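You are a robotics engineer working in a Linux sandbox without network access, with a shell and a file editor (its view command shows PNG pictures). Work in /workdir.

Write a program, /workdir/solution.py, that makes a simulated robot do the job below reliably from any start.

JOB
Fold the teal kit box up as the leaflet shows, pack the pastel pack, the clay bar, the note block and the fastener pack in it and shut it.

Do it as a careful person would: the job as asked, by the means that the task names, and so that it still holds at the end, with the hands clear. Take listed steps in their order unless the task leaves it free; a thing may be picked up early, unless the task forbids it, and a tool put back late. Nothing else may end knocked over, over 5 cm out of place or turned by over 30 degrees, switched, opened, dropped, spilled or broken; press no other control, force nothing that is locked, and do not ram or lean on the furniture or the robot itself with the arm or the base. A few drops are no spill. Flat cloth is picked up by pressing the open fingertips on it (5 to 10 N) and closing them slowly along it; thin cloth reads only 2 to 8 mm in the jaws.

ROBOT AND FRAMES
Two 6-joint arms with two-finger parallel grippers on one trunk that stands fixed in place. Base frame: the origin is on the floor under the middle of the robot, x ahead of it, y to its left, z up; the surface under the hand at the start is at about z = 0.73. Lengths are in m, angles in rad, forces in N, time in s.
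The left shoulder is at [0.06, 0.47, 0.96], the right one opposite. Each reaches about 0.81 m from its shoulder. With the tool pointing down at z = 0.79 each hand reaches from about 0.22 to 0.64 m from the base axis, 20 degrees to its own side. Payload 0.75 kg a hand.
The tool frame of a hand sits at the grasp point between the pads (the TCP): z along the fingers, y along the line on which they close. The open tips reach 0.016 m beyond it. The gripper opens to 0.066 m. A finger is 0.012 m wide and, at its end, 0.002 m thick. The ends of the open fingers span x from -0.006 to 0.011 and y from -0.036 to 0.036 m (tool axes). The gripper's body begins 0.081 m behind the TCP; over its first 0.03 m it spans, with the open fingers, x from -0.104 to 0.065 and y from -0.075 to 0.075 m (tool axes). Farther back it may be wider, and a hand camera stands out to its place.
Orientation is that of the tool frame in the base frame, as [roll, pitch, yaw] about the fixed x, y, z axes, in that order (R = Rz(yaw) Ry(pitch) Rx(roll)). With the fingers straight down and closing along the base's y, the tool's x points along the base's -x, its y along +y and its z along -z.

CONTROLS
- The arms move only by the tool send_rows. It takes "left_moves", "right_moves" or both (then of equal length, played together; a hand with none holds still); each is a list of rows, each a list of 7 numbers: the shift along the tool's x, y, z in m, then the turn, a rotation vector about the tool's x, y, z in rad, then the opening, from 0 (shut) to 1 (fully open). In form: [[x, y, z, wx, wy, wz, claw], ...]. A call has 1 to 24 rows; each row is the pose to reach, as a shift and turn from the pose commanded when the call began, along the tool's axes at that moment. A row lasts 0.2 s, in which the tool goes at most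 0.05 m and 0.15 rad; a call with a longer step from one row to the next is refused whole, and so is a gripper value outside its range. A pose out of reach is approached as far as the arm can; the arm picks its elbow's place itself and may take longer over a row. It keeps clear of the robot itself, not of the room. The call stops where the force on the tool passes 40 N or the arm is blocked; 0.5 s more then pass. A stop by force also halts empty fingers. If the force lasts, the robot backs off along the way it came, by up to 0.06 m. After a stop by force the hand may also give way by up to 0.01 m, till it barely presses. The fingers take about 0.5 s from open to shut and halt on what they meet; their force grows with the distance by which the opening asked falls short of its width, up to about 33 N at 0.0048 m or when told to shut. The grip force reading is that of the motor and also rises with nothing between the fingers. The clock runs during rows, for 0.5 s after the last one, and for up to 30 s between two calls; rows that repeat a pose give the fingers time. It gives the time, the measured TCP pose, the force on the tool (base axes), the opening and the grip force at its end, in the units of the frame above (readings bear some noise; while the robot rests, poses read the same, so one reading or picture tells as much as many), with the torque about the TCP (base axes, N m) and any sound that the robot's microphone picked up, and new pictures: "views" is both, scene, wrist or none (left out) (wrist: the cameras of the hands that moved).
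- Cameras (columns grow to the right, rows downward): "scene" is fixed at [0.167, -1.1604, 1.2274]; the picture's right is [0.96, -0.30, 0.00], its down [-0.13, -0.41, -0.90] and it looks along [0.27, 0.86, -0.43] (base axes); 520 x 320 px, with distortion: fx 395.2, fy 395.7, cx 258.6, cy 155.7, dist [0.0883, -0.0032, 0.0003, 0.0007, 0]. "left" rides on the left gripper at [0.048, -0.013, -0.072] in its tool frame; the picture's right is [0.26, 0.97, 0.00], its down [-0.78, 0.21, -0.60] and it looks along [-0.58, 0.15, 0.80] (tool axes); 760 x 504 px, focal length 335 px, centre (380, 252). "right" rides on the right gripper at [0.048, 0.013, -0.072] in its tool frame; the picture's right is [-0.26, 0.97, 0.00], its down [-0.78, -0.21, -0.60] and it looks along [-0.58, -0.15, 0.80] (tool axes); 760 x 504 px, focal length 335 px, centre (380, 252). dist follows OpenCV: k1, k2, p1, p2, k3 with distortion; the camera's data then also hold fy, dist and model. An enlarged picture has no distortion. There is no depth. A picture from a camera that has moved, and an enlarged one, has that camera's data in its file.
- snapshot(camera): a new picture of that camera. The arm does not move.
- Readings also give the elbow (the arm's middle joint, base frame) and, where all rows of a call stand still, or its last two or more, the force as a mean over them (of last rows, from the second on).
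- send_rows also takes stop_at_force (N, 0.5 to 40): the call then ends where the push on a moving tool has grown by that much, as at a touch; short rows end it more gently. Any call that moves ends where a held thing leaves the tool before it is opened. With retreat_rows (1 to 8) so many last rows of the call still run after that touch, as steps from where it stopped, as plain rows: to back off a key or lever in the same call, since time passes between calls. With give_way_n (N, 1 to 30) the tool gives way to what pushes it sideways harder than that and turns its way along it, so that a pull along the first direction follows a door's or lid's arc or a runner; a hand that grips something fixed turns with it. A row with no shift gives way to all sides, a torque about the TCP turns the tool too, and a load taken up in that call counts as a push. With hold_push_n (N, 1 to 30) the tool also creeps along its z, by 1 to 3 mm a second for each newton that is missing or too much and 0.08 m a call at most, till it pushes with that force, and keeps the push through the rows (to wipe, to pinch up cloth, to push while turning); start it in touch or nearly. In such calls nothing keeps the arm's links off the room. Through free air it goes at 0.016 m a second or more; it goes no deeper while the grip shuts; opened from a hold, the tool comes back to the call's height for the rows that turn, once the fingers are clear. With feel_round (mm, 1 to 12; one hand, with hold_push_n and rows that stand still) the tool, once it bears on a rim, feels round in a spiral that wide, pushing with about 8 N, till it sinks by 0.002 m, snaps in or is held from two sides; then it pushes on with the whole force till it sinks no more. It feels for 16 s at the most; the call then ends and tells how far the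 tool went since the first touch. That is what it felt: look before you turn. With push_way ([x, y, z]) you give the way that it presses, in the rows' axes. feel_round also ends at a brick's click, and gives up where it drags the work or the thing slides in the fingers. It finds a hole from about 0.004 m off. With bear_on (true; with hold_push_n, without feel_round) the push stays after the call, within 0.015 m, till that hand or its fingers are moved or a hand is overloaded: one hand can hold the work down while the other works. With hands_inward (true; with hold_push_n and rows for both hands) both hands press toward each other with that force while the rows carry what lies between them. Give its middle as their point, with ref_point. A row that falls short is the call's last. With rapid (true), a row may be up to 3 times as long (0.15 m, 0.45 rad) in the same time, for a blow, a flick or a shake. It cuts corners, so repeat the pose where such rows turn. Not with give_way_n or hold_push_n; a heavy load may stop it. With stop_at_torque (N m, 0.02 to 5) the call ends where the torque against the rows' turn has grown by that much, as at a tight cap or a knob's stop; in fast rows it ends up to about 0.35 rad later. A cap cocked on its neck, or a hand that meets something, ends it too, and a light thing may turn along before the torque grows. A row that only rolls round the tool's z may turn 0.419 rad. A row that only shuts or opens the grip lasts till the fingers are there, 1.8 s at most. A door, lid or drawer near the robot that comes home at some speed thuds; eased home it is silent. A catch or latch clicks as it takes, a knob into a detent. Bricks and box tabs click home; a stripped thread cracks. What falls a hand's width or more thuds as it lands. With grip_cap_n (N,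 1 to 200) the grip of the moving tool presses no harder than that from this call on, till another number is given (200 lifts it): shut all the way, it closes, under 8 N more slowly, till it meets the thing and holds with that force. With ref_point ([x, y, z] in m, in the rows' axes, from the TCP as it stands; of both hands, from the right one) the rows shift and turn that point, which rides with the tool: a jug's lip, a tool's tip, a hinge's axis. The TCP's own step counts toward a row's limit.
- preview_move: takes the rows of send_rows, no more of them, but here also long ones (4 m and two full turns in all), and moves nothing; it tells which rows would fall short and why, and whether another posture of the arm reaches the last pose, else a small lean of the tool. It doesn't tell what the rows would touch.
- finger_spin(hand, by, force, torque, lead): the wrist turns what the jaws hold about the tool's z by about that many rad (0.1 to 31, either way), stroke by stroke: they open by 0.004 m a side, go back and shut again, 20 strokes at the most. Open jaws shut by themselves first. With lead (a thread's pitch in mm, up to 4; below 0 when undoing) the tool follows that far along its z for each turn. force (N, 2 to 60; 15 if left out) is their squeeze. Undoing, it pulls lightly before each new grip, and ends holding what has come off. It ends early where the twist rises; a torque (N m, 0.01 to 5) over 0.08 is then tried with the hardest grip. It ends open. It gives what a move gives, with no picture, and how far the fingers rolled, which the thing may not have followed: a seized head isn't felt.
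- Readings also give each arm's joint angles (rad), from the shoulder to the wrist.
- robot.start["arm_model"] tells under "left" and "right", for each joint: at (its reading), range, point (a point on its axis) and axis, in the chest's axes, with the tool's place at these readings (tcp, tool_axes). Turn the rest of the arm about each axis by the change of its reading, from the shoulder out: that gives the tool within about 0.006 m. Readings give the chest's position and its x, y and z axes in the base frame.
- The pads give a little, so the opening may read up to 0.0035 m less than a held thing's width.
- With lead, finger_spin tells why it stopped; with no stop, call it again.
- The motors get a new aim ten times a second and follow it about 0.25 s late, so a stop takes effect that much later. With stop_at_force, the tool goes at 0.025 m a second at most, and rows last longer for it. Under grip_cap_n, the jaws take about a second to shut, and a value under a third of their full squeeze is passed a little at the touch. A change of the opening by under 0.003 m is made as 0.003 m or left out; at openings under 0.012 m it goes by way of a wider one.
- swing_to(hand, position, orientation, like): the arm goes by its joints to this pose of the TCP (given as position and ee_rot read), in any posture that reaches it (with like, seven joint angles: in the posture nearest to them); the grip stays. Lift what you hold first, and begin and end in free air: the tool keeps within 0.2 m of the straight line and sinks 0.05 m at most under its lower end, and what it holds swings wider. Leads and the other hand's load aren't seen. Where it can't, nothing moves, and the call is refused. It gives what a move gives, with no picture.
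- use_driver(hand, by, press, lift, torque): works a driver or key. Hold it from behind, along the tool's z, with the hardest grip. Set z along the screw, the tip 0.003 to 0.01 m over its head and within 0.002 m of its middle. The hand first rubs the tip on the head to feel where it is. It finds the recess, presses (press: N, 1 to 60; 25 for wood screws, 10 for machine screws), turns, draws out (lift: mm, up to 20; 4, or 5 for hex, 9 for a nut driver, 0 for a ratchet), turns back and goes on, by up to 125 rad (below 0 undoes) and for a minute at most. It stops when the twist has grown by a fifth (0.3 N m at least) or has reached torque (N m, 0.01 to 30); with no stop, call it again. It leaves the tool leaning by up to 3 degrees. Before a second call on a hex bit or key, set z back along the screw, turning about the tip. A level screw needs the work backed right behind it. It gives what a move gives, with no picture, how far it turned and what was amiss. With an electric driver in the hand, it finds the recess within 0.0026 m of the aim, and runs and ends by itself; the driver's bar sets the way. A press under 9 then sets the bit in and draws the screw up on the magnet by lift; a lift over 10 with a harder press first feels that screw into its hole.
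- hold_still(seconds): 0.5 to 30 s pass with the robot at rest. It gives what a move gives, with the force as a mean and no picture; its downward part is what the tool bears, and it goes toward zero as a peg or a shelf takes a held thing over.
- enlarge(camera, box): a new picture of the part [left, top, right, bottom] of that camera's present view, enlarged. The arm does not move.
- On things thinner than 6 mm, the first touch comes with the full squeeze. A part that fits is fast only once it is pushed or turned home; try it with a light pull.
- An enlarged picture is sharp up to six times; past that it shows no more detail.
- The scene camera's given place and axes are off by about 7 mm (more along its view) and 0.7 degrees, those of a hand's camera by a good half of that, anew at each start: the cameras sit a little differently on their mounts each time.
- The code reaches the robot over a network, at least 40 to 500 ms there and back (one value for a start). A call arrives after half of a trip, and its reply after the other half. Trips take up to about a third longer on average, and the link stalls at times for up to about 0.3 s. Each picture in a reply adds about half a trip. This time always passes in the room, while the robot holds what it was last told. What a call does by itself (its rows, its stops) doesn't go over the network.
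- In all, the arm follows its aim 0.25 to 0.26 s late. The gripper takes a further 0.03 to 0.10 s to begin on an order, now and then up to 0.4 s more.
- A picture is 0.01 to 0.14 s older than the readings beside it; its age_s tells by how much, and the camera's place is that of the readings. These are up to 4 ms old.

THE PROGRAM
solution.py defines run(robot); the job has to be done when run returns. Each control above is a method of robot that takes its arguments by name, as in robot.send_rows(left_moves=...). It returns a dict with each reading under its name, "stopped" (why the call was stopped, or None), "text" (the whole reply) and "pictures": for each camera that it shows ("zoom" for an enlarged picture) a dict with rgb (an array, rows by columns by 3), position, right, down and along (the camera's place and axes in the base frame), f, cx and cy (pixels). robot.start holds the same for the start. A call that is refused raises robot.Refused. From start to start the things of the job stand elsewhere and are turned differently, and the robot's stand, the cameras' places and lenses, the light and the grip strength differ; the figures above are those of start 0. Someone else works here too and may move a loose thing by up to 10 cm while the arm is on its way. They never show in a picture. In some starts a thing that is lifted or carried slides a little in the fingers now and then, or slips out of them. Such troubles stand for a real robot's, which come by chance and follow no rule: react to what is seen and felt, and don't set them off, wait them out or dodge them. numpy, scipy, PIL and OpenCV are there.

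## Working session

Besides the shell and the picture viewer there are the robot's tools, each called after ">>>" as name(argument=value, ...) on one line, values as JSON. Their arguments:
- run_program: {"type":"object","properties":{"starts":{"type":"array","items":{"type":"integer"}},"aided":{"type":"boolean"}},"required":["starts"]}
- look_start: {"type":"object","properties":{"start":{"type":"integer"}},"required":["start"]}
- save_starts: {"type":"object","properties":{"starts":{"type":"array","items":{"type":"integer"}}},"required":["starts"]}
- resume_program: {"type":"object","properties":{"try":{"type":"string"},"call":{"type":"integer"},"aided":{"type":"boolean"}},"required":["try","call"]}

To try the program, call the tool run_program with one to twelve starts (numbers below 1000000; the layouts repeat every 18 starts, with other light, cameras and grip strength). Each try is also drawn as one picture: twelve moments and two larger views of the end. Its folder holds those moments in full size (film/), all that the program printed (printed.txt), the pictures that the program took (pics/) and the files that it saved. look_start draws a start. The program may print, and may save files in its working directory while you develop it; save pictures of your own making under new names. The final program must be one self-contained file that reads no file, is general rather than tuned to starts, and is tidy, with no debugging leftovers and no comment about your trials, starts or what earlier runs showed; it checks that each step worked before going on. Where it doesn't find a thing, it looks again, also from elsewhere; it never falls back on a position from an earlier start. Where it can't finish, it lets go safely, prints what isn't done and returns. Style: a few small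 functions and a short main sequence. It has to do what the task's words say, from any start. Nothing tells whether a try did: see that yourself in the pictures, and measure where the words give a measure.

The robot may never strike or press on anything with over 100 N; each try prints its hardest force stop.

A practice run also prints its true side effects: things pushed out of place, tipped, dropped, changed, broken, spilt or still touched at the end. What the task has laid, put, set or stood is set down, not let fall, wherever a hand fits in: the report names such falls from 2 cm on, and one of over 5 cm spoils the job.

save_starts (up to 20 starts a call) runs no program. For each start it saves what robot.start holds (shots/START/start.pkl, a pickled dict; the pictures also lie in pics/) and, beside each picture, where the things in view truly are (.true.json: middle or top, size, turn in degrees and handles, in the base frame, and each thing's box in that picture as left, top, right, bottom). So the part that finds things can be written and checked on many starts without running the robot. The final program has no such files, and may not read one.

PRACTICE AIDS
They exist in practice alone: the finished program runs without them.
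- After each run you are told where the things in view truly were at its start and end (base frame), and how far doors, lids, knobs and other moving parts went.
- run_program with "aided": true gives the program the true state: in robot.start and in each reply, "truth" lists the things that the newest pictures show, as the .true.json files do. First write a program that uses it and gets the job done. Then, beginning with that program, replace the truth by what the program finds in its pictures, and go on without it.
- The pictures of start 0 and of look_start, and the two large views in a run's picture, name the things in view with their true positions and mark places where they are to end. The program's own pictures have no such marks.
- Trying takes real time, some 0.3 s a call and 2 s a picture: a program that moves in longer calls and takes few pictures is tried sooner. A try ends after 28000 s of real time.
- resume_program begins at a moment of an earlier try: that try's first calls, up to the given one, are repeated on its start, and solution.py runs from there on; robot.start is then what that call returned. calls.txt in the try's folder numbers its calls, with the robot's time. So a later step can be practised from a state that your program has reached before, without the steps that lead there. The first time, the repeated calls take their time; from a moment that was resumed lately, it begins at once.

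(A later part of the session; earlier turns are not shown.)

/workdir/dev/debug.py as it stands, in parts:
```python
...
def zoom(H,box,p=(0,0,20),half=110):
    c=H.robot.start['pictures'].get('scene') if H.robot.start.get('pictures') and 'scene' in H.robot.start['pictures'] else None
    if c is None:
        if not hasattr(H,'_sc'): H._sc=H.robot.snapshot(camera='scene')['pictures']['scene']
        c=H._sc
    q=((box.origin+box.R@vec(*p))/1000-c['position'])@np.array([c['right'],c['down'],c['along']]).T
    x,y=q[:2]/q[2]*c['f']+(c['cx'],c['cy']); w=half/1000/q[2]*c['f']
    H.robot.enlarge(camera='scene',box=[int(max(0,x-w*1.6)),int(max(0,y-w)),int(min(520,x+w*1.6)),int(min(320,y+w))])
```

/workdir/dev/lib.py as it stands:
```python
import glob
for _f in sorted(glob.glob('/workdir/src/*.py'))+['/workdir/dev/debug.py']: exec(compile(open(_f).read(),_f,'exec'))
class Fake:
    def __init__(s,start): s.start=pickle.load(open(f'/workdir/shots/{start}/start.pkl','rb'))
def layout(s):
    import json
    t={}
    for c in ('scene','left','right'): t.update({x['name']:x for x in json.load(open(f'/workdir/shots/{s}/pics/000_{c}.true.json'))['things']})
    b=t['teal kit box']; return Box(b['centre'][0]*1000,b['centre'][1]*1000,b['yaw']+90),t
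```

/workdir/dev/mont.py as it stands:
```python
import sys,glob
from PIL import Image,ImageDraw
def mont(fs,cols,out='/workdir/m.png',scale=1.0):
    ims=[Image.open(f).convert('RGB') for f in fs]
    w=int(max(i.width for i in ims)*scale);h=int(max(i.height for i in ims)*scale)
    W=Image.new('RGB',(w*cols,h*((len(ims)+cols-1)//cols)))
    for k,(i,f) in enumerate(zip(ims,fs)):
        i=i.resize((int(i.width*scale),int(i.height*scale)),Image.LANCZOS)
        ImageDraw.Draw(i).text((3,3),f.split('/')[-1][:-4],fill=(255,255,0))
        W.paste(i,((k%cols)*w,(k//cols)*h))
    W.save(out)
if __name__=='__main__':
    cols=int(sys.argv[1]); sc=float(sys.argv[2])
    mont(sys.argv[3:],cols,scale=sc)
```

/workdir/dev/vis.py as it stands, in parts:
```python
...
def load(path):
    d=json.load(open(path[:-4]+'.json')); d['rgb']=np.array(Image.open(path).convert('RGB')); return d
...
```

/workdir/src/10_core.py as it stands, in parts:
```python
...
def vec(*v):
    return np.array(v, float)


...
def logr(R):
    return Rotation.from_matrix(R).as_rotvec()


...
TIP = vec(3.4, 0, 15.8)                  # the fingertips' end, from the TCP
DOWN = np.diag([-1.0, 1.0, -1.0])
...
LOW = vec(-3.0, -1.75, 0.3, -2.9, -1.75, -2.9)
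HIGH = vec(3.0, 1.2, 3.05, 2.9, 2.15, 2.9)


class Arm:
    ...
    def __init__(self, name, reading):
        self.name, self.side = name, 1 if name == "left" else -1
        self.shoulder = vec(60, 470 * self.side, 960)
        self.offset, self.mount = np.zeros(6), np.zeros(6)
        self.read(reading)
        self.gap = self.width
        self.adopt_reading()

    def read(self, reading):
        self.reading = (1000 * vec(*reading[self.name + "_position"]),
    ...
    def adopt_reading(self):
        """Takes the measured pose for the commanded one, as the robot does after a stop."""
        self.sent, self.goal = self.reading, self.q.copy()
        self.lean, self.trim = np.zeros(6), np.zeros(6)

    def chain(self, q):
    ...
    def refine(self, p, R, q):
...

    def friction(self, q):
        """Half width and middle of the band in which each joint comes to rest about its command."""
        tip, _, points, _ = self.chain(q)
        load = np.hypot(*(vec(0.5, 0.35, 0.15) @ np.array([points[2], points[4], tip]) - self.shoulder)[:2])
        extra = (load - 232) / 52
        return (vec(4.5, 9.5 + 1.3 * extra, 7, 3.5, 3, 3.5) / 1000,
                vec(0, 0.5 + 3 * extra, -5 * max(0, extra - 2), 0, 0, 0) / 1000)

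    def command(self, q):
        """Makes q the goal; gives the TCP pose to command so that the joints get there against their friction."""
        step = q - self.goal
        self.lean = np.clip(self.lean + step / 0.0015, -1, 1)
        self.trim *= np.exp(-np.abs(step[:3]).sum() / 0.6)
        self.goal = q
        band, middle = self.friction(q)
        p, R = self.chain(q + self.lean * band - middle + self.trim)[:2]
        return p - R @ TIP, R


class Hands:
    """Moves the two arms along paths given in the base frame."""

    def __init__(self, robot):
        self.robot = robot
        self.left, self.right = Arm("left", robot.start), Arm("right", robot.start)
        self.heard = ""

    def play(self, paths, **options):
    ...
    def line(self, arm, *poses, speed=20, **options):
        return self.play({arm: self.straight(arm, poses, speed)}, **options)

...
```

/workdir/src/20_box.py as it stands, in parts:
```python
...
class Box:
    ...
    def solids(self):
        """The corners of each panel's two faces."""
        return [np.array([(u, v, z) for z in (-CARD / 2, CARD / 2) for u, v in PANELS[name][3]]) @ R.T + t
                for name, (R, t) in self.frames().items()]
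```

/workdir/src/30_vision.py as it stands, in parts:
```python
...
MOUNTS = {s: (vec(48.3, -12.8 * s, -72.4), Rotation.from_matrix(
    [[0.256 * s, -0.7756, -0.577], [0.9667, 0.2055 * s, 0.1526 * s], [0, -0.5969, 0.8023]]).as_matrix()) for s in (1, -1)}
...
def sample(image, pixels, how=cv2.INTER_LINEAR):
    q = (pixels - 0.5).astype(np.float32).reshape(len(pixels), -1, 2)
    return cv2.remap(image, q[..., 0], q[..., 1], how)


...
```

```bash
cd /workdir; cat > dev/an7.py <<'E'
exec(open('dev/lib.py').read())
np.set_printoptions(precision=2,suppress=True,linewidth=200)
H=Hands(Fake(7))
def grav(arm,q):
    tip,R,pts,ax=arm.chain(q)
    # candidate mass points: elbow, wrist, tip, camera offset
    P=[pts[2],pts[4],tip,tip+R@vec(100,0,0),tip+R@vec(0,100,0)]; last=[1,2,5,5,5]
    return np.array([[np.cross(ax[j],p-pts[j])[2]/1000*(j<=l) for p,l in zip(P,last)] for j in range(6)])
for run in ('018_start7','018_start21'):
  log=pickle.load(open(f'runs/{run}/log.pkl','rb'))
  for name in ('right','left'):
    arm=getattr(H,name); L=[l for l in log if l['arm']==name]
    d=np.array([l['qc']-l['q'] for l in L])*1000; mv=np.array([l['q']-l['before'] for l in L])*1000
    tau=[]
    for l in L:
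        tip,R,pts,ax=arm.chain(l['q']); p=tip-R@TIP
        tau.append(np.cross(ax,p-pts)@l['F']/1000+ax@l['T'])
    tau=np.array(tau); G=np.array([grav(arm,l['q']) for l in L])
    e=np.array([arm.chain(l['q'])[0]-arm.chain(l['goal'])[0] for l in L]); print(run,name,'tip err rms',np.sqrt((e**2).mean(0)),'max',np.abs(e).max(0))
    for j in range(6):
        A=np.c_[d[:,j],np.ones(len(d))]; k=np.linalg.lstsq(A,-tau[:,j],rcond=None)[0]; s=(A@k+tau[:,j]).std()
        o=f' j{j} K={k[0]*1000:6.1f} t0={k[1]:5.2f} res {s:.2f} |'
        for sg in (1,-1):
            m=(mv[:,j]*sg>3)&(np.array([l['lean'][j] for l in L])*sg>0.9); o+=f' dir{sg:+d} n={m.sum():2d} mean {d[m,j].mean():5.1f} sd {d[m,j].std():4.1f}'
            A=np.c_[G[m,j],np.ones(m.sum())]; c=np.linalg.lstsq(A,d[m,j],rcond=1e-4)[0]; o+=f' ->{(A@c-d[m,j]).std():4.1f}'
        print(o)
E
python3 dev/an7.py
```

```text
018_start7 right tip err rms [1.03 1.13 0.77] max [2.59 3.01 2.05]
 j0 K=  36.4 t0= 0.02 res 0.46 | dir+1 n=30 mean   5.2 sd  1.8 -> 1.8 dir-1 n=34 mean  -5.8 sd  2.0 -> 2.0
 j1 K=   5.9 t0=-0.19 res 0.60 | dir+1 n=33 mean   6.5 sd  3.2 -> 2.2 dir-1 n=40 mean -17.0 sd  6.4 -> 2.3
 j2 K= 156.2 t0=-0.44 res 1.29 | dir+1 n=43 mean  10.5 sd  5.4 -> 3.3 dir-1 n=27 mean  -4.5 sd  6.0 -> 3.9
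 j3 K=  -6.8 t0=-0.02 res 0.19 | dir+1 n=33 mean  -0.3 sd  4.0 -> 3.8 dir-1 n=41 mean  -6.8 sd  3.4 -> 3.3
 j4 K= -89.7 t0= 0.13 res 1.29 | dir+1 n=35 mean   0.3 sd  4.3 -> 4.0 dir-1 n=37 mean  -4.3 sd  3.9 -> 3.7
 j5 K=   8.2 t0=-0.02 res 0.05 | dir+1 n=31 mean   8.7 sd  3.6 -> 3.6 dir-1 n=36 mean  -4.2 sd  4.6 -> 4.4
018_start7 left tip err rms [1.2  2.18 2.36] max [ 2.9   4.95 11.  ]
 j0 K=  36.5 t0=-0.03 res 0.83 | dir+1 n=35 mean   5.6 sd  1.6 -> 1.6 dir-1 n=31 mean  -4.0 sd  1.7 -> 1.7
 j1 K= -22.2 t0=-0.57 res 0.87 | dir+1 n=32 mean   2.1 sd  5.9 -> 4.4 dir-1 n=39 mean -21.9 sd  6.6 -> 2.7
 j2 K= 162.5 t0=-0.78 res 1.86 | dir+1 n=45 mean  13.1 sd  6.6 -> 5.8 dir-1 n=34 mean  -3.5 sd 10.4 -> 8.0
 j3 K=  -8.7 t0=-0.07 res 0.19 | dir+1 n=43 mean  -7.8 sd  4.4 -> 4.0 dir-1 n=36 mean -16.5 sd  6.3 -> 5.8
 j4 K= -61.4 t0=-0.11 res 2.01 | dir+1 n=33 mean  -1.5 sd  6.1 -> 5.5 dir-1 n=48 mean  -7.0 sd  5.6 -> 5.4
 j5 K=   4.9 t0=-0.03 res 0.05 | dir+1 n=47 mean  12.3 sd  6.2 -> 5.9 dir-1 n=32 mean  -0.9 sd  5.1 -> 5.0
018_start21 right tip err rms [1.21 1.22 1.06] max [3.12 3.25 2.85]
 j0 K=  43.9 t0=-0.01 res 0.43 | dir+1 n=28 mean   4.8 sd  1.3 -> 1.3 dir-1 n=33 mean  -4.9 sd  1.9 -> 1.9
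 j1 K=  -1.2 t0=-0.26 res 0.76 | dir+1 n=41 mean   7.5 sd  2.9 -> 2.3 dir-1 n=31 mean -15.0 sd  3.9 -> 1.7
 j2 K= 214.2 t0=-0.46 res 1.15 | dir+1 n=41 mean   9.2 sd  2.8 -> 2.0 dir-1 n=38 mean  -7.0 sd  5.1 -> 3.6
 j3 K=   3.4 t0=-0.01 res 0.17 | dir+1 n=29 mean  -4.7 sd  4.0 -> 3.7 dir-1 n=43 mean  -7.3 sd  3.9 -> 3.8
 j4 K=-149.1 t0=-0.12 res 1.40 | dir+1 n=43 mean   1.9 sd  2.9 -> 2.9 dir-1 n=40 mean  -3.1 sd  3.6 -> 3.1
 j5 K=   6.8 t0=-0.01 res 0.04 | dir+1 n=39 mean   7.0 sd  4.1 -> 4.1 dir-1 n=39 mean  -3.8 sd  4.0 -> 3.9
018_start21 left tip err rms [0.93 1.29 1.28] max [3.12 3.56 3.84]
 j0 K=  42.7 t0= 0.07 res 0.63 | dir+1 n=29 mean   6.2 sd  1.7 -> 1.7 dir-1 n=31 mean  -3.6 sd  1.8 -> 1.8
 j1 K= -24.1 t0=-0.59 res 0.63 | dir+1 n=34 mean   3.0 sd  4.9 -> 3.1 dir-1 n=37 mean -21.6 sd  6.3 -> 2.5
 j2 K= 177.4 t0=-0.72 res 1.82 | dir+1 n=43 mean  11.8 sd  6.0 -> 5.1 dir-1 n=34 mean  -3.1 sd  7.8 -> 6.1
 j3 K=   7.1 t0= 0.07 res 0.19 | dir+1 n=41 mean  -3.0 sd  3.8 -> 3.7 dir-1 n=37 mean -11.0 sd  4.1 -> 3.9
 j4 K= -55.4 t0= 0.01 res 1.86 | dir+1 n=36 mean  -1.8 sd  5.6 -> 5.5 dir-1 n=41 mean  -5.5 sd  4.9 -> 4.8
 j5 K=   6.9 t0=-0.03 res 0.05 | dir+1 n=29 mean  10.8 sd  4.7 -> 4.6 dir-1 n=43 mean  -4.8 sd  3.7 -> 3.7
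```

```bash
cd /workdir; cat > dev/an8.py <<'E'
exec(open('dev/lib.py').read())
np.set_printoptions(precision=2,suppress=True,linewidth=200)
from scipy.optimize import least_squares
H=Hands(Fake(7))
def grav(arm,q):
    tip,R,pts,ax=arm.chain(q)
    P=[pts[2],pts[4],tip]; last=[1,2,5]
    return np.array([[np.cross(ax[j],p-pts[j])[2]/1000*(j<=l) for p,l in zip(P,last)] for j in range(6)])
for run in ('018_start7','018_start21'):
  log=pickle.load(open(f'runs/{run}/log.pkl','rb'))
  for name in ('right','left'):
    arm=getattr(H,name); L=[l for l in log if l['arm']==name]
    d0=np.array([l['qc']-l['q'] for l in L])*1000; mv=np.array([l['q']-l['before'] for l in L])*1000
    lean=np.array([l['lean'] for l in L]); ok=(mv*np.sign(lean)>3)&(np.abs(lean)>.9)
    p0=vec(350,-150*-arm.side,1020); Js=[];tau=[]
    for l in L:
        tip,R,pts,ax=arm.chain(l['q']); J=np.vstack([np.cross(ax,p0-pts).T/1000,ax.T]); Js.append(np.linalg.inv(J))
        tau.append(np.cross(ax,tip-R@TIP-pts)@l['F']/1000+ax@l['T'])
    Js=np.array(Js); tau=np.array(tau); G=np.array([grav(arm,l['q']) for l in L])@vec(.5,.35,.15)
    def res(x,full=False):
        d=d0+Js@x[:6]; band,mid,bg,mg=x[6:].reshape(4,6); r=d-(np.sign(lean)*(band+bg*np.abs(G))+mid+mg*G)
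        return (d,r) if full else np.r_[(r*vec(1,1,1,.4,.5,.3))[ok],x[18:]*.003,x[12:18]*.05]
    x=least_squares(res,np.zeros(30),loss='soft_l1').x; d,r=res(x,True)
    print(run,name,'delta',x[:6]); print('  band',x[6:12],'mid',x[12:18]); print('  bandG',x[18:24],'midG',x[24:30]); print('  res',np.array([r[ok[:,j],j].std() for j in range(6)]),'G range',G.min(0),G.max(0))
    ks=[np.linalg.lstsq(np.c_[d[:,j],np.ones(len(d))],-tau[:,j],rcond=None)[0] for j in range(6)]
    print('  K',np.array(ks)[:,0]*1000,'corr',np.array([np.corrcoef(d[:,j],tau[:,j])[0,1] for j in range(6)]))
E
python3 dev/an8.py
```

```text
018_start7 right delta [ 0.44  0.95  6.57 15.39 -9.55  0.15]
  band [5.67 2.35 1.59 3.13 2.67 6.12] mid [-0.    0.07 -6.16 -0.27 -0.39  0.74]
  bandG [  0.    31.47  49.64 -34.65 -50.56  -3.39] midG [  0.    47.62   6.68 217.26 102.05   1.59]
  res [1.9  2.28 3.86 2.61 3.63 3.9 ] G range [ 0.   -0.42 -0.14 -0.02 -0.   -0.  ] [ 0.   -0.21 -0.11  0.02  0.02  0.  ]
  K [  36.64    4.55  191.81  -11.94 -120.47    8.45] corr [-0.43 -0.09 -0.86  0.29  0.4  -0.8 ]
018_start7 left delta [  0.44  -0.8    6.25  -7.39 -17.94   1.91]
  band [ 4.86  0.85 16.93  3.61  1.78  6.6 ] mid [-0.   -0.18 -3.86  0.68 -1.31 -1.82]
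  bandG [  0.    33.83 -51.67  -7.55 285.41  37.21] midG [  0.    45.34  32.87 275.55 145.25 -25.51]
  res [1.55 3.42 6.22 4.87 4.32 5.44] G range [ 0.   -0.45 -0.16 -0.02 -0.02 -0.  ] [ 0.   -0.26 -0.12  0.01  0.02  0.  ]
  K [  33.58  -23.56  197.83   -9.96 -105.69    5.3 ] corr [-0.2   0.34 -0.82  0.36  0.3  -0.7 ]
018_start21 right delta [-0.08  0.36  8.74 19.76 -9.83 -0.25]
  band [ 5.    4.71 -3.16  2.1   2.38  5.6 ] mid [-0.   -4.94  0.45  0.22  1.78 -0.95]
  bandG [ -0.    22.99  92.2   23.08  81.34 -18.7 ] midG [  0.    47.1   54.57 218.82  71.14 -10.4 ]
  res [1.6  1.95 2.69 2.91 3.01 3.58] G range [ 0.   -0.41 -0.14 -0.02 -0.01 -0.  ] [ 0.   -0.21 -0.11  0.01  0.02  0.  ]
  K [  43.61   -2.67  223.55    0.95 -171.07    7.26] corr [-0.46  0.04 -0.92 -0.02  0.48 -0.76]
018_start21 left delta [  0.89  -1.57   9.4  -17.   -21.98  -1.14]
  band [5.09 4.27 8.54 3.69 2.63 7.33] mid [ 0.   -3.11 16.05  2.63 -0.17 -0.54]
  bandG [ -0.    24.89   0.24  34.45 -71.8  -22.55] midG [ -0.    47.68 215.83 329.79 154.3  -29.6 ]
  res [1.71 1.98 3.37 3.22 3.63 4.02] G range [ 0.   -0.44 -0.16 -0.02 -0.01 -0.  ] [ 0.   -0.26 -0.12  0.02  0.01  0.  ]
  K [  44.96  -28.79  235.52    3.31 -151.96    7.52] corr [-0.34  0.53 -0.89 -0.11  0.37 -0.78]
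```

```bash
cd /workdir; cat >> dev/an8.py <<'E'
    if run=='018_start7' and name=='right':
        np.set_printoptions(precision=1)
        for i in range(36): print(str(L[i]['kind']).rjust(5),np.clip(mv[i],-99,99).round().astype(int),d[i],r[i])
E
python3 dev/an8.py | sed -n 6,41p; python3 - <<'E'
import pickle,numpy as np
for s in range(0,18,3):
    r=pickle.load(open(f'/workdir/shots/{s}/start.pkl','rb')); print(s,r['left_position'],r['left_ee_rot'],r['right_position'],r['right_ee_rot'])
E
```

```text
swing [-70  50  99 -99 -99 -26] [-0.8 -4.7  2.2 -5.5 -0.9 -1.3] [ 4.9 -2.6  1.3 -1.2  2.3  4.1]
   25 [-20 -14  38  52 -54 -99] [ -4.  -24.4  -2.3   7.    2.2  -9.8] [ 1.6 -0.7 -3.2  5.1  5.5 -4.4]
    6 [ 14 -10  -7 -14  17  66] [  7.6 -26.7 -15.4  -1.9   7.8   6.2] [ 2.  -3.1 -0.4  2.2  6.2 -0.7]
    2 [  0 -13  13   1 -16  -5] [  7.9 -23.    0.2   0.6  -0.7  -1. ] [ 2.2  0.4 -0.7  4.7  2.6  4.4]
swing [-99  82 -99 -99  99  99] [ -6.7  -1.3 -17.3  -5.3   7.    4.5] [-1.   0.9 -2.5  0.1  4.6 -2.4]
   25 [ -5 -58  99 -10 -70  92] [ -7.6 -22.    0.6  -4.   -3.3   6.5] [-1.9  1.5 -0.1  1.3 -0.7 -0.3]
    6 [  9 -20  26 -15  -8 -12] [  8.6 -17.7  -2.6  -6.9   3.3  -3.7] [ 2.9  5.4 -3.3 -1.5  5.9  1.7]
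    2 [ 7 10  0 -5  0 13] [ 7.7 -1.5 -0.6 -8.6 -0.3  7.9] [ 2.   0.4 -1.2 -3.3  2.2  1.1]
swing [-99  99 -99  99  99 -99] [ -6.8  -0.8 -15.2   3.4   2.9  -8. ] [-1.1  1.7 -0.8 -1.6  0.  -2.6]
   25 [ 10 -99  89 -54 -82  18] [  5.7 -25.9   2.8  -2.9  -4.8   8.9] [ 0.  -1.8  2.1 -2.1 -2.8  2. ]
    6 [ -6 -11  23  32 -31 -13] [ -6.2 -23.6   0.2   3.4  -0.5  -9. ] [-0.5  0.3 -0.5 -1.5  1.5 -3.7]
    2 [ -7   8 -15  -9  17   1] [ -6.   -3.  -12.5   0.7   3.4   4.9] [-0.3 -1.   2.2  1.4  0.7 -2. ]
swing [ 99  -2 -61 -99 -99  99] [  1.6 -26.8 -10.7  -4.8  -3.2   5.8] [-4.1 -2.   4.6 -1.4 -0.1 -1. ]
   25 [-48  17 -18  99 -29 -62] [ -6.4  -4.7 -11.7   2.9  -1.3  -2.7] [-0.7 -2.5  3.7 -0.7  1.9  2.7]
    6 [-15 -17   7  17  -8 -22] [ -5.6 -26.1   2.5   6.7  -4.3  -8.4] [ 0.1 -1.   1.2  3.  -1.1 -3. ]
    2 [ -9  -1   6  21  -1 -16] [ -5.5 -20.3  -0.2   1.6   0.9  -3.7] [ 0.2  4.7 -1.5 -2.1  4.1  1.7]
swing [ 74  99   8 -99  99 -99] [ 4.8 -3.6 -2.  -6.1  0.3 -7.9] [-0.8 -1.2 -2.6 -0.6 -2.3 -2.5]
   25 [ -2 -39  47 -44  99  99] [ -6.4 -22.2   0.2  -1.8   6.4   6.6] [-0.7  2.5 -0.1  4.   3.5 -0.2]
    6 [ -8 -13  27 -13 -26   6] [ -6.6 -24.2   3.   -5.4  -3.8   5.4] [-1.   0.2  2.6  0.4 -2.6 -1.4]
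    2 [-4 -3  6 -1 -5  7] [ -7.3 -23.5  -2.2   0.4   5.1   3.1] [-1.6  0.8 -2.5  6.1  6.4 -3.8]
swing [-99  99 -99  99 -99 -99] [ -6.2  -1.2 -20.1   8.7  -4.8  -6.6] [-0.5  1.9 -4.5  3.5 -1.7 -1.2]
   25 [-32 -59  99  99 -16 -54] [ -5.5 -26.9  -0.5   5.1  -2.6  -3.1] [ 0.1  1.  -1.9 -0.6  0.1  2.3]
    6 [-18  18 -28  10  45 -17] [ -6.7   3.5 -26.9   6.2   9.5  -3. ] [ -1.    6.4 -11.4   0.4   7.1   2.4]
    2 [-1  3 -2  5  2 -3] [ -4.7 -25.4  -6.2   3.3  -2.5   2.1] [ 0.9  2.9 -7.5 -2.5  0.1  7.4]
swing [ 99 -99  99 -99 -99 -99] [  4.4 -22.9   0.9  -5.1  -4.   -7.2] [-1.3 -0.3  0.2 -1.8 -0.9 -1.8]
   25 [ -1  50  -7 -46  49  99] [ -9.    1.8 -16.2   0.8   4.5   4.4] [-3.3  3.6 -1.9  4.3  2.1 -2.5]
    6 [  0  21 -38  -1  43  -2] [  0.5  -0.4 -17.6   3.4   5.  -11. ] [-5.2  1.5 -3.2  6.9  2.6 -5.6]
    2 [-4  1 -5 -3 12 -6] [ -5.1 -24.9   6.7  -2.3  -6.1   5.4] [ 0.6 -1.3  6.3  1.3 -8.6 -1.4]
swing [-99 -99  99  99 -99 -99] [ -5.9 -21.2   3.3  10.9  -0.5 -14.2] [-0.2 -0.6  2.8  5.4  1.5 -8.8]
   25 [ 11  63 -96 -90  90  99] [  5.3   0.9 -16.   -2.3   5.7   6.2] [-0.4  2.6 -1.5 -2.7  3.1 -0.7]
    6 [ 19 -25  41  36 -46 -32] [  6.  -24.7   3.2   2.2  -3.2  -4.2] [ 0.4 -3.2  2.6 -3.3 -1.1  1.1]
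    2 [  2 -10  10 -12  -7  -3] [  7.9 -23.3   4.8   4.5  -8.5   5.3] [ 2.2 -1.9  4.2  4.2 -6.4 -1.5]
swing [ 99 -99  27 -99  87  99] [  7.6 -19.9   0.1  -1.6   3.3   9.6] [ 1.9 -0.8 -0.5  0.   1.   2.7]
   25 [-99  67   3  99 -40 -99] [-6.6 -3.3 -5.1  2.2  1.4 -1.3] [-1.  -2.1 -5.5 -2.2  4.2  4. ]
    6 [ 13  15 -28 -24  25  34] [  3.5  -1.4 -16.3  -4.6   6.5   8.3] [-2.2 -0.1 -2.  -3.3  4.1  1.4]
    2 [-3  0  1  7 -5 -4] [ -9.3  -1.4   1.2   4.3   0.1 -13.2] [-3.6 -0.1  0.8 -0.1  2.9 -7.9]
0 [0.3362, 0.1088, 1.02] [3.124, -0.012, 3.136] [0.3716, -0.19, 1.0286] [-3.129, -0.014, -3.135]
3 [0.3782, 0.177, 0.969] [3.126, -0.016, 3.138] [0.3345, -0.111, 1.0299] [-3.124, -0.014, -3.138]
6 [0.369, 0.1964, 1.0141] [3.128, -0.016, 3.14] [0.4004, -0.1118, 0.9633] [-3.124, -0.017, -3.136]
9 [0.3352, 0.1103, 0.9885] [3.122, -0.014, 3.136] [0.3289, -0.1283, 0.9882] [-3.126, -0.012, -3.138]
12 [0.3773, 0.1793, 0.9835] [3.124, -0.016, 3.138] [0.3927, -0.1381, 0.9699] [-3.126, -0.016, -3.137]
15 [0.3455, 0.0712, 1.0046] [3.123, -0.012, 3.138] [0.3446, -0.235, 1.028] [-3.129, -0.014, -3.137]
```

```bash
cd /workdir; cat > dev/an9.py <<'E'
exec(open('dev/lib.py').read())
np.set_printoptions(precision=2,suppress=True,linewidth=200)
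log=pickle.load(open('runs/008_start7/log.pkl','rb'))
print(type(log),len(log)); l=log[1]; print(type(l), l.keys() if isinstance(l,dict) else [type(x) for x in l])
E
python3 dev/an9.py; cat dev/e6.py; python3 -c "
import pickle;r=pickle.load(open('shots/0/start.pkl','rb'));print(r['text'][:1500]); print(r['arm_model']['right'])"
```

```text
<class 'list'> 181
<class 'dict'> dict_keys(['tag', 'r', 'cmd'])
def run(robot):
    b=Bot(robot); t0=time.time()
    Q={'left':ik0('left',np.array([0.34,0.05,0.82]),Rx(-15)@DOWN),'right':ik0('right',np.array([0.33,-0.25,0.82]),Rx(15)@DOWN)}
    b.go({h:[(*fk(h,Q[h]),1)] for h in Q},hold=2)
    for d in [0.003]*14+[-0.003]*18+[0]*3+[0.02,0.02,-0.02,-0.02,-0.02,0.04,-0.04]:
        for h in Q: Q[h]=Q[h]+d*np.array([1,1,-1,1,1,1])
        b.go({h:[(*fk(h,Q[h]),1)] for h in Q},hold=0 if d else 10,tag='s')
    save()
clock: 0.0
left_position: [0.3362, 0.1088, 1.02]
left_ee_rot: [3.124, -0.012, 3.136]
left_ft_force: [0.7, -0.8, -0.7]
left_ft_torque: [-0.02, -0.02, -0.01]
left_gripper_width: 0.066
left_gripper_force: 0.0
left_joint angles: [0.918, 0.351, 0.0, 1.225, 0.0, 1.588, 0.913]
left_elbow: [0.1571, 0.3441, 1.221]
right_position: [0.3716, -0.19, 1.0286]
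right_ee_rot: [-3.129, -0.014, -3.135]
right_ft_force: [0.9, -0.1, -0.5]
right_ft_torque: [-0.06, 0.0, -0.02]
right_gripper_width: 0.066
right_gripper_force: 0.0
right_joint angles: [0.731, 0.218, 0.0, 1.393, 0.002, 1.55, 0.724]
right_elbow: [0.1511, -0.388, 1.24]
chest position: [-0.0, 0.0001, 0.96]
chest axes: [[1.0, 0.0, 0.0], [0.0, 1.0, 0.0], [0.0, 0.0, 1.0]]
{'at': [0.73147, 0.21764, 0.0, 1.39225, 0.00087, 1.55038, 0.72431], 'range': [[-3.05433, 3.05433], [-1.81514, 1.22173], [0.0, 0.0], [0.03491, 3.10669], [-3.05433, 3.05433], [-1.8326, 2.19911], [-3.05433, 3.05433]], 'point': [[0.06, -0.47, -0.0481], [0.06, -0.47, 0.0], [0.06, -0.47, 0.0], [0.1515, -0.3879, 0.2801], [0.3002, -0.2544, 0.2723], [0.3746, -0.1877, 0.2684], [0.3731, -0.1889, 0.1636]], 'axis': [[0.0, 0.0, 1.0], [-0.6679, 0.7442, 0.0], [0.0, 0.0, 0.0], [-0.6679, 0.7442, 0.0], [0.7437, 0.6674, -0.0391], [-0.6679, 0.7443, 0.0009], [-0.0145, -0.0118, -0.9998]], 'slides': [False, False, False, False, False, False, False], 'tcp': [0.3717, -0.19, 0.0686], 'tool_axes': [[-0.9999, -0.0063, 0.0138], [-0.0064, 0.9999, -0.0117], [-0.0137, -0.0118, -0.9998]]}
```

```bash
cd /workdir; cat > dev/an9.py <<'E'
exec(open('dev/lib.py').read())
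np.set_printoptions(precision=1,suppress=True,linewidth=200)
log=pickle.load(open('runs/008_start7/log.pkl','rb'))
H=Hands(Fake(7)); arm=H.right; D=[]
for l in log:
    r=l['r']
    if 'right_position' not in r: continue
    arm.read(r); q=vec(*r['right_joint angles'])[[0,1,3,4,5,6]]*(1,1,1,1,1,1)
    if abs(q[4])>.5: D.append((arm.q-q)*1000)
D=np.array(D); print(len(D),D.mean(0),D.std(0)); print(D[:12])
E
python3 dev/an9.py; ls runs/009_start12; tail -5 runs/009_start12/printed.txt
```

```text
169 [-0.  -2.9  4.5  0.5 -0.9  1.8] [ 0.7  8.4 16.7  3.2  7.2  5.5]
[[ 0.8 -1.2  2.5 -0.4 -0.5  0.3]
 [ 1.1 -2.   1.9 -1.1 -0.9  0.5]
 [ 1.1 -2.   1.9 -1.1 -0.9  0.5]
 [-0.3 -0.8  3.2  1.7 -1.1  0.8]
 [-0.4 -2.9  4.6  1.7 -2.3  0.7]
 [-0.5 -2.2  2.4  2.  -1.5  0.5]
 [-0.1 -1.3  2.2 -1.3  0.4  1.8]
 [-1.  -1.6  3.1 -0.7 -1.7  1.6]
 [-1.8 -2.6  3.2  0.8 -1.7  0.6]
 [-1.1 -0.7  0.2 -0.4 -0.7  1.7]
 [-0.2 -1.9  3.4  0.8 -1.5  1.4]
 [ 0.6 -1.9  3.9  0.7 -2.7 -0.7]]
calls.txt
film
film.png
log.pkl
pics
printed.txt
solution.py
```

```bash
cd /workdir; cat > dev/an9.py <<'E'
exec(open('dev/lib.py').read())
np.set_printoptions(precision=1,suppress=True,linewidth=200)
log=pickle.load(open('runs/009_start12/log.pkl','rb'))
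H=Hands(Fake(12)); arm=H.right
for l in log[:38]:
    r=l['r']
    if 'right_position' not in r: continue
    arm.read(r); p,R=l['cmd']['right'][:2]; qc=arm.refine(np.array(p)*1000+R@TIP,R,arm.q)
    q=vec(*r['right_joint angles'])[[0,1,3,4,5,6]]
    print((qc-arm.q)*1000,(qc-q)*1000)
E
python3 dev/an9.py
```

```text
[0. 0. 0. 0. 0. 0.] [ 0.1 -1.2  1.2  0.2 -1.1  2.4]
[-5.2  1.2  4.7 -0.2 -6.  -5.2] [-4.6 -0.6  6.5 -2.7 -7.1 -1.2]
[-1.4  4.6  0.6 -0.3 -0.1  1.9] [-1.6  2.4  2.5  0.3 -3.1  1.8]
[ 1.8  8.1 -2.6 -5.1 -3.5  6.1] [ 1.4  5.4 -0.5 -6.7 -5.1  7.8]
[ 4.5 10.6 -4.8 -1.5  0.3  8.5] [ 4.4  8.4 -2.5 -3.7 -0.1 10.8]
[  6.7   9.6  -6.3 -11.    1.   10.5] [  7.4   8.4  -5.5 -13.7   0.9  13.8]
[  7.6  10.2  -9.3 -11.9   4.3  17.6] [  7.4   9.4  -8.5 -10.7   3.9  16.8]
[ 5.7  8.4 -2.3 -7.  -3.6 10. ] [ 6.4  7.4  1.5 -7.7 -5.1  9.8]
[ 6.  10.4 -4.2 -7.1  0.5 12.8] [ 6.4  8.4 -1.5 -5.7 -0.1 12.8]
[ 5.5  9.1 -1.6 -1.8 -5.3  6. ] [ 5.4  8.4  0.5 -2.7 -6.1  8.8]
[ 3.4  9.  -4.2 -3.4  1.5 10.3] [ 3.4  7.4 -2.5 -1.7 -0.1  9.8]
[ 5.7  7.9 -5.2 -9.8  0.9 11.5] [  6.4   7.4  -3.5 -10.7  -0.1  12.8]
[ 4.4  8.8 -7.5 -9.5  5.4 13.6] [ 4.4  6.4 -5.5 -9.7  4.9 15.8]
[ 5.8  4.9 -2.2 -7.8 -0.7 12.4] [ 5.4  2.4  0.5 -6.7 -1.1 11.8]
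[ 4.5  7.4 -5.  -4.9  2.9 14.2] [ 4.4  5.4 -2.5 -3.7  1.9 14.8]
[  5.7  10.2  -6.6 -10.7   4.9  14.5] [  6.4   8.4  -5.5 -11.7   4.9  15.8]
[  2.1   7.4  -4.1 -13.8   2.3  11. ] [  3.4   5.4  -2.5 -14.7  -0.1  12.8]
[ -0.    4.   -0.6 -14.3   3.9  10.4] [  0.4   2.4   0.5 -13.7   1.9   9.8]
[ -3.3   0.8   3.3 -13.7  -0.7   6. ] [ -2.6  -0.6   3.5 -14.7  -1.1   6.8]
[ -7.6  -1.7   5.4 -11.6   0.7   1.1] [ -5.6  -3.6   6.5 -14.7  -0.1   3.8]
[ -5.4  -4.7   6.  -14.6  -2.    3.6] [ -5.6  -6.6   7.5 -12.7  -3.1   2.8]
[-6.5 -6.9  8.5 -9.4 -3.9 -0.2] [ -4.6  -9.6  10.5 -11.7  -6.1   1.8]
[ -2.6  -9.8   7.6 -13.   -5.2   7.1] [ -2.6 -12.6  10.5 -11.7  -6.1   6.8]
[ -2.3  -7.1   2.5 -12.7   3.8  10.3] [ -2.6  -8.6   2.5 -14.7   3.9  10.8]
[-3.4 -8.8  3.9 -9.4 -0.7  5. ] [ -3.6 -11.6   5.5 -10.7  -3.1   6.8]
[ -1.4 -11.9   7.1 -15.4  -3.8  13.7] [ -1.6 -12.6   8.5 -14.7  -4.1  13.8]
[ -3.4 -10.4   5.9 -14.5   1.4  13.2] [ -2.6 -12.6   8.5 -14.7   1.9  14.8]
[ -4.3 -11.3   9.1 -15.6  -2.4  10.6] [ -3.6 -13.6   9.5 -17.7  -1.1  11.8]
[-6.3 -8.4  8.  -2.9 -2.3  4.5] [-6.6 -9.6  9.5 -4.7 -1.1  6.8]
[ -7.6 -10.9  10.7  -5.   -3.6   0.9] [ -6.6 -12.6  12.5  -7.7  -4.1   3.8]
[ -4.4  -9.6   6.5 -16.5  -3.5  14.9] [ -4.6 -11.6   9.5 -14.7  -5.1  14.8]
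[ -4.8  -4.   -1.2 -14.5   6.4  12. ] [ -3.6  -6.6   0.5 -17.7   3.9  14.8]
[ -5.8  -7.1   1.2 -15.8   5.1  14.3] [ -6.6  -9.6   3.5 -14.7   2.9  13.8]
[ -3.4  -9.6   3.9 -16.3  -1.5   8.8] [ -2.6 -10.6   6.5 -16.7  -2.1  10.8]
[ -1.9  -9.    4.1 -16.2  -2.8  11. ] [ -2.6 -10.6   4.5 -16.7  -4.1  12.8]
[ -1.1  -8.1   3.6 -15.7  -2.5  11.5] [ -0.6 -10.6   4.5 -16.7  -4.1  12.8]
[ -0.8  -7.4   3.5 -15.4  -3.1  11.4] [ -0.6  -8.6   4.5 -16.7  -4.1  12.8]
[  3.9  11.3 -11.2 -11.4   7.9  18.3] [ 3.4  9.4 -8.5 -8.7  7.9 16.8]
```

```bash
cd /workdir; cat > dev/an8.py <<'E'
exec(open('dev/lib.py').read())
np.set_printoptions(precision=2,suppress=True,linewidth=200)
from scipy.optimize import least_squares
H=Hands(Fake(7))
def grav(arm,q):
    tip,R,pts,ax=arm.chain(q)
    return np.array([sum(m*np.cross(ax[j],p-pts[j])[2]/1000*(j<=l) for m,p,l in zip((.5,.35,.15),(pts[2],pts[4],tip),(1,2,5))) for j in range(6)])
S=[]
for run,st in (('018_start7',7),('018_start21',3)):
  log=pickle.load(open(f'runs/{run}/log.pkl','rb'))
  for name in ('right','left'):
    arm=getattr(H,name); L=[l for l in log if l['arm']==name]
    import json
    j=json.load(open(f'runs/{run}/pics/000_{name}.json')); 
    Rc=np.array([j['right'],j['down'],j['along']]).T; R0=Rc@MOUNTS[arm.side][1].T; p0=np.array(j['position'])*1000-R0@MOUNTS[arm.side][0]
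    q0=arm.refine(p0+R0@TIP,R0,arm.q); print(name,p0,logr(DOWN@R0.T)*1000,q0)
    d0=np.array([l['qc']-l['q'] for l in L])*1000; mv=np.array([l['q']-l['before'] for l in L])*1000
    lean=np.array([l['lean'] for l in L]); ok=(mv*np.sign(lean)>3)&(np.abs(lean)>.9)
    def JJ(q):
        tip,R,pts,ax=arm.chain(q); return np.vstack([np.cross(ax,p0-pts).T/1000,ax.T])
    Js=np.array([np.linalg.inv(JJ(l['q'])) for l in L]); G=np.array([grav(arm,l['q']) for l in L])
    Jt=[]
    for l in L:
        tip,R,pts,ax=arm.chain(l['q']); Jt.append(np.cross(ax,tip-pts).T/1000)
    S.append(dict(d0=d0,lean=lean,ok=ok,Js=Js,G=G,J0=JJ(q0),G0=grav(arm,q0),w0=logr(DOWN@R0.T)*1000,Jt=np.array(Jt)))
def res(x,full=False):
    band,bg,mg,m0=x[:24].reshape(4,6); out=[]; R=[]
    for s in S:
        delta=s['J0']@(m0*s['G0']); d=s['d0']+s['Js']@delta; r=d-(np.sign(s['lean'])*(band+bg*np.abs(s['G']))+mg*s['G'])
        out+=[(r*vec(1,1,.6,.4,.5,.3))[s['ok']],(delta[3:]-s['w0'])*2]; R.append((r,delta))
    return R if full else np.r_[np.concatenate(out),x[6:24]*.002,x[[9,10,11]]*.1,x[[21,23]]*.1]
x=least_squares(res,np.zeros(24),loss='soft_l1').x
print(x.reshape(4,6))
for s,(r,delta) in zip(S,res(x,True)):
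    e=np.einsum('nij,nj->ni',s['Jt'],r*s['ok'])
    print('delta',delta,'res',np.array([r[s['ok'][:,j],j].std() for j in range(6)]),'mean',np.array([r[s['ok'][:,j],j].mean() for j in range(6)]),'tip',np.sqrt((e**2).mean(0)))
E
python3 dev/an8.py
```

```text
right [ 271.72  -96.02 1063.9 ] [ 16.81 -12.96  -4.3 ] [1.05 0.26 1.21 0.   1.69 1.05]
left [435.24 234.5  954.79] [-13.22 -20.61   3.45] [-0.56  0.34  1.46  0.    1.36 -0.56]
right [ 278.54  -76.44 1041.32] [ 16.28 -10.37  -7.21] [1.06 0.33 1.18 0.   1.65 1.06]
left [374.55 184.56 982.89] [-16.25 -15.27   4.53] [-0.74  0.26  1.49  0.    1.42 -0.73]
[[   5.11    4.35    5.28    2.94    2.72    6.44]
 [  -0.     24.99   25.72    0.49    4.41   -0.01]
 [   0.     60.11   62.32  320.89  140.18 -200.3 ]
 [   0.     51.58   53.84    0.13  -32.69   -0.03]]
delta [ -0.08  -0.13   8.64  19.7  -11.19  -0.  ] res [1.98 2.46 3.91 2.62 3.67 3.96] mean [-0.33  0.04  0.22  1.58 -0.1  -0.53] tip [0.77 0.77 0.68]
delta [  1.85  -1.16   9.11 -12.41 -19.77  -0.  ] res [1.6  3.49 6.23 4.66 4.7  5.3 ] mean [ 0.64 -0.05  0.74 -1.   -1.04  1.27] tip [0.79 0.85 0.82]
delta [  0.1    0.17   9.41  20.71 -11.51  -0.  ] res [1.64 2.02 2.8  3.03 2.99 3.79] mean [-0.16  0.48 -0.92 -0.12  0.75 -1.29] tip [0.66 0.7  0.59]
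delta [  1.23  -1.12   8.44 -15.06 -16.57  -0.  ] res [1.71 2.1  3.76 3.24 3.94 3.96] mean [ 1.23 -0.34  0.48 -1.04 -0.03  0.67] tip [0.77 0.56 0.56]
```

```bash
cd /workdir; python3 - <<'E'
import re
s=open('src/10_core.py').read()
s=s.replace('''        self.gap = self.width
        self.adopt_reading()
''','''        self.gap = self.width
        self.adopt_reading()
        self.sent = self.tcp(self.q + 0.87 * self.friction(self.q)[1])
''')
s=s.replace('''        self.lean, self.trim = np.zeros(6), np.zeros(6)
''','''        self.lean, self.trim, self.load = np.zeros(6), np.zeros(6), np.zeros(3)
''')
a=s.index('    def friction(self, q):'); b=s.index('class Hands:')
s=s[:a]+'''    def friction(self, q):
        """Half width of the band in which each joint comes to rest, and the lead that makes up for its sag."""
        tip, _, points, axes = self.chain(q)
        weight = sum(share * np.cross(axes, p - points)[:, 2] * (np.arange(6) <= last) for share, p, last in
                     ((0.5, points[2], 1), (0.35, points[4], 2), (0.15, tip, 4))) / 1000
        return ((vec(4.8, 4, 5, 2.7, 2.5, 6) + 24 * np.abs(weight)) / 1000, vec(0, 60, 62, 320, 140, 0) * weight / 1000)

    def command(self, q):
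        """Makes q the goal; gives the TCP pose to command so that the tip gets there and presses with `load`."""
        step = q - self.goal
        self.lean = np.clip(self.lean + step / 0.0015, -1, 1)
        self.trim *= np.exp(-np.abs(step[:3]).sum() / 0.6)
        self.goal = q
        band, sag = self.friction(q)
        tip, _, points, axes = self.chain(q)
        strain = np.cross(axes, tip - points) @ self.load / 1000 / STIFFNESS
        return self.tcp(q + self.lean * band + sag + strain + self.trim)

    def tcp(self, q):
        p, R = self.chain(q)[:2]
        return p - R @ TIP, R


'''+s[b:]
s=s.replace("HIGH = vec(3.0, 1.2, 3.05, 2.9, 2.15, 2.9)\n","HIGH = vec(3.0, 1.2, 3.05, 2.9, 2.15, 2.9)\nSTIFFNESS = vec(400, 600, 600, 110, 260, 60)\n")
open('src/10_core.py','w').write(s)
E
cat > dev/an10.py <<'E'
exec(open('dev/lib.py').read())
for s in range(18):
    b,t=layout(s); o=f'{s:2d} box {b.x:4.0f} {b.y:4.0f} {b.yaw:4.0f}'
    for k in ('school goods board','kit box leaflet'):
        if k in t: o+=' | %4.0f %4.0f %4.0f y%4.0f'%(*(np.array(t[k]['centre'])*1000),t[k]['yaw'])
    print(o, [k for k in t if 'teal' not in k and k not in('school goods board','kit box leaflet','pastel pack','clay bar','note block','fastener pack')])
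    if 'kit box leaflet' in t: L=t['kit box leaflet']
print(L)
E
python3 dev/an10.py
```

```text
 0 box  286 -163   11 |  349   79  734 y -90 []
 1 box  364 -257   12 |  387   46  734 y -85 []
 2 box  412 -139  -15 |  423  138  734 y -97 []
 3 box  324 -123    5 |  344  152  734 y -97 []
 4 box  377 -140  -14 |  425  142  734 y -80 []
 5 box  370 -206   25 []
 6 box  308 -130    7 |  339  130  734 y -95 []
 7 box  335 -153    6 |  384  151  734 y -82 []
 8 box  321 -140    4 |  381  157  734 y -84 []
 9 box  325 -136   -5 |  380   88  734 y -98 []
10 box  357 -181   20 |  370   89  734 y -94 []
11 box  328 -143   -2 []
12 box  322 -169    0 |  390  101  734 y-101 []
13 box  329 -161   -4 |  380   96  734 y -94 []
14 box  368 -143  -11 |  373  111  734 y -93 []
15 box  271 -201   15 |  337   98  734 y -91 []
16 box  337 -158    3 |  389   96  734 y -88 []
17 box  332  -77  -12 []Traceback (most recent call last):
  File "/workdir/dev/an10.py", line 8, in <module>
    print(L)
          ^
NameError: name 'L' is not defined
```

```bash
cd /workdir; cat > dev/top2.py <<'E'
exec(open('dev/lib.py').read())
out=[]
for s in range(18):
    b,t=layout(s); st=Fake(s).start; c=st['pictures']['scene']
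    X,Y=np.meshgrid(np.arange(850,100,-2.5),np.arange(300,-500,-2.5),indexing='ij')
    P=np.stack([X,Y,0*X+730],-1).reshape(-1,3)/1000
    q=(P-c['position'])@np.array([c['right'],c['down'],c['along']]).T
    K=np.array([[c['f'],0,c['cx']],[0,c.get('fy',c['f']),c['cy']],[0,0,1]])
    px=cv2.projectPoints(q,np.zeros(3),np.zeros(3),K,np.array(c.get('dist',[0]*5),float))[0].reshape(*X.shape,2)
    im=np.ascontiguousarray(sample(c['rgb'],px))
    f=lambda p:(int((300-p[1])/2.5),int((850-p[0])/2.5))
    for x in range(200,801,100): cv2.line(im,f((x,300)),f((x,-500)),(255,128,0),1)
    for y in range(-400,301,100): cv2.line(im,f((850,y)),f((100,y)),(255,128,0) if y else (255,0,0),1)
    for so in b.solids(): cv2.polylines(im,[np.array([f(p) for p in so[:len(so)//2]])],True,(255,255,0),1)
    cv2.putText(im,str(s),(5,20),0,.7,(0,0,255),2); out.append(im)
cv2.imwrite('m.png',np.vstack([np.hstack(out[i:i+6]) for i in (0,6,12)])[...,::-1])
E
python3 dev/top2.py
```

```text
(no output)
```

View /workdir/m.png

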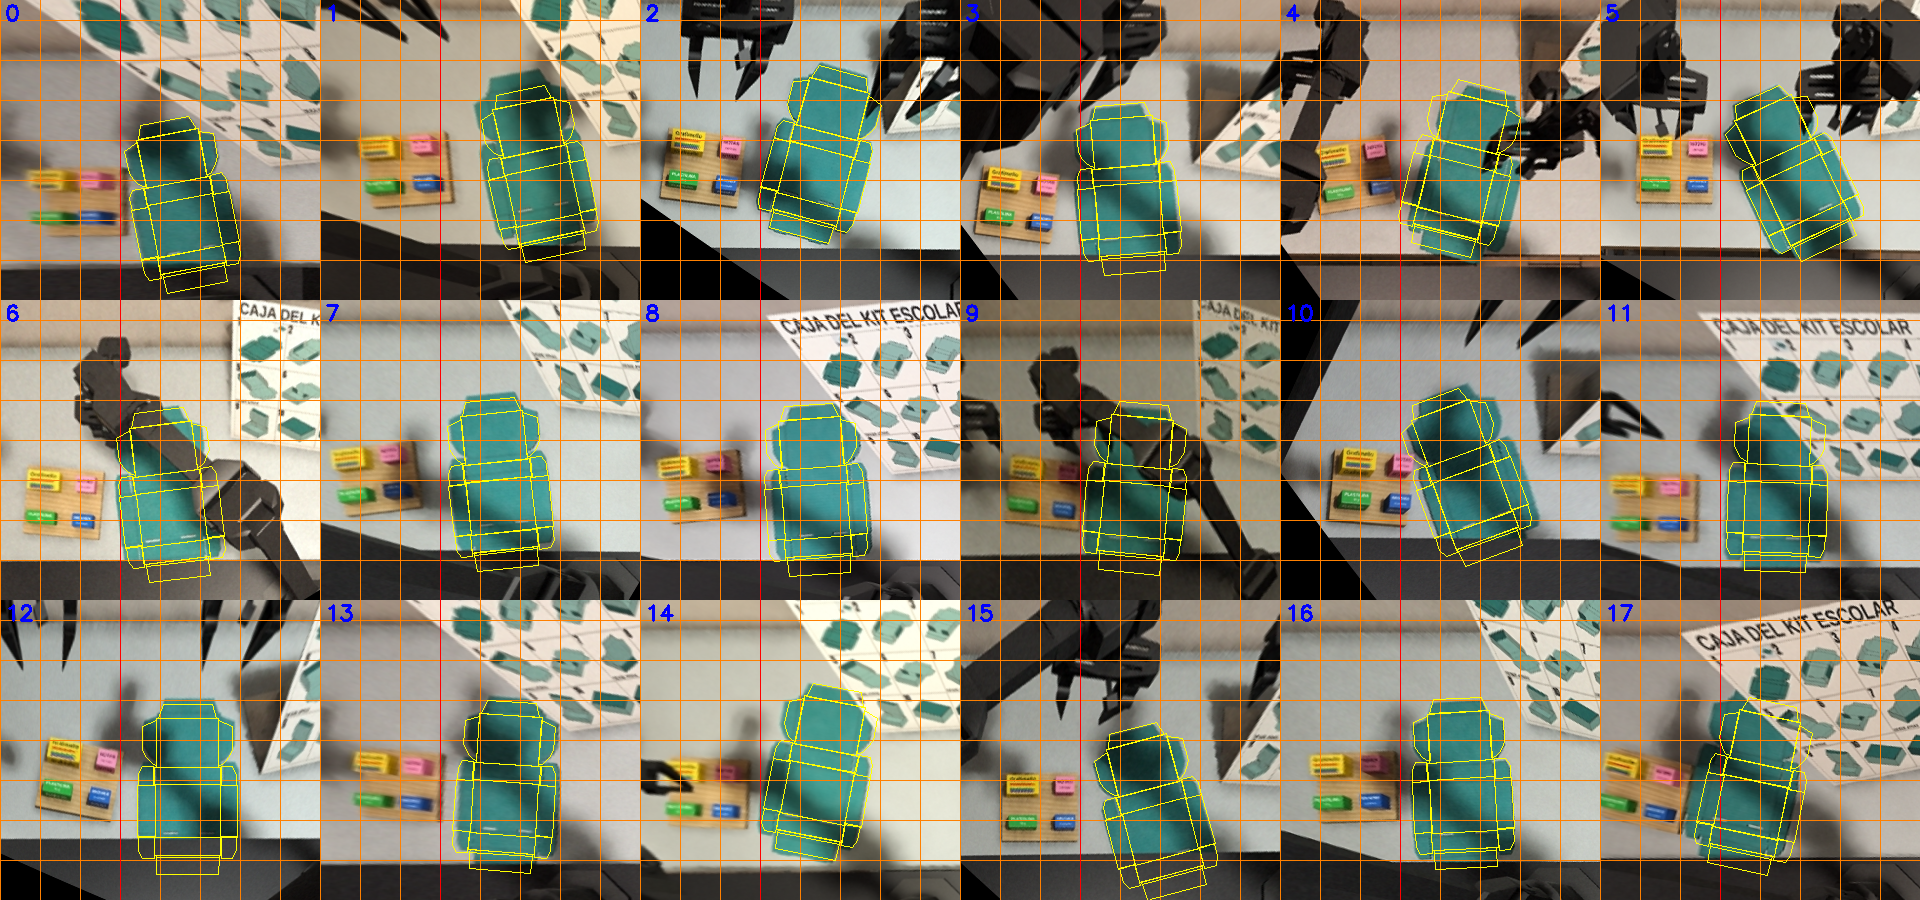

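```bash
cd /workdir; python3 dev/mont.py 4 0.5 runs/010_start12/pics/0{0[1-9],[1-9][0-9]}_*t.png
```

```text
(no output)
```

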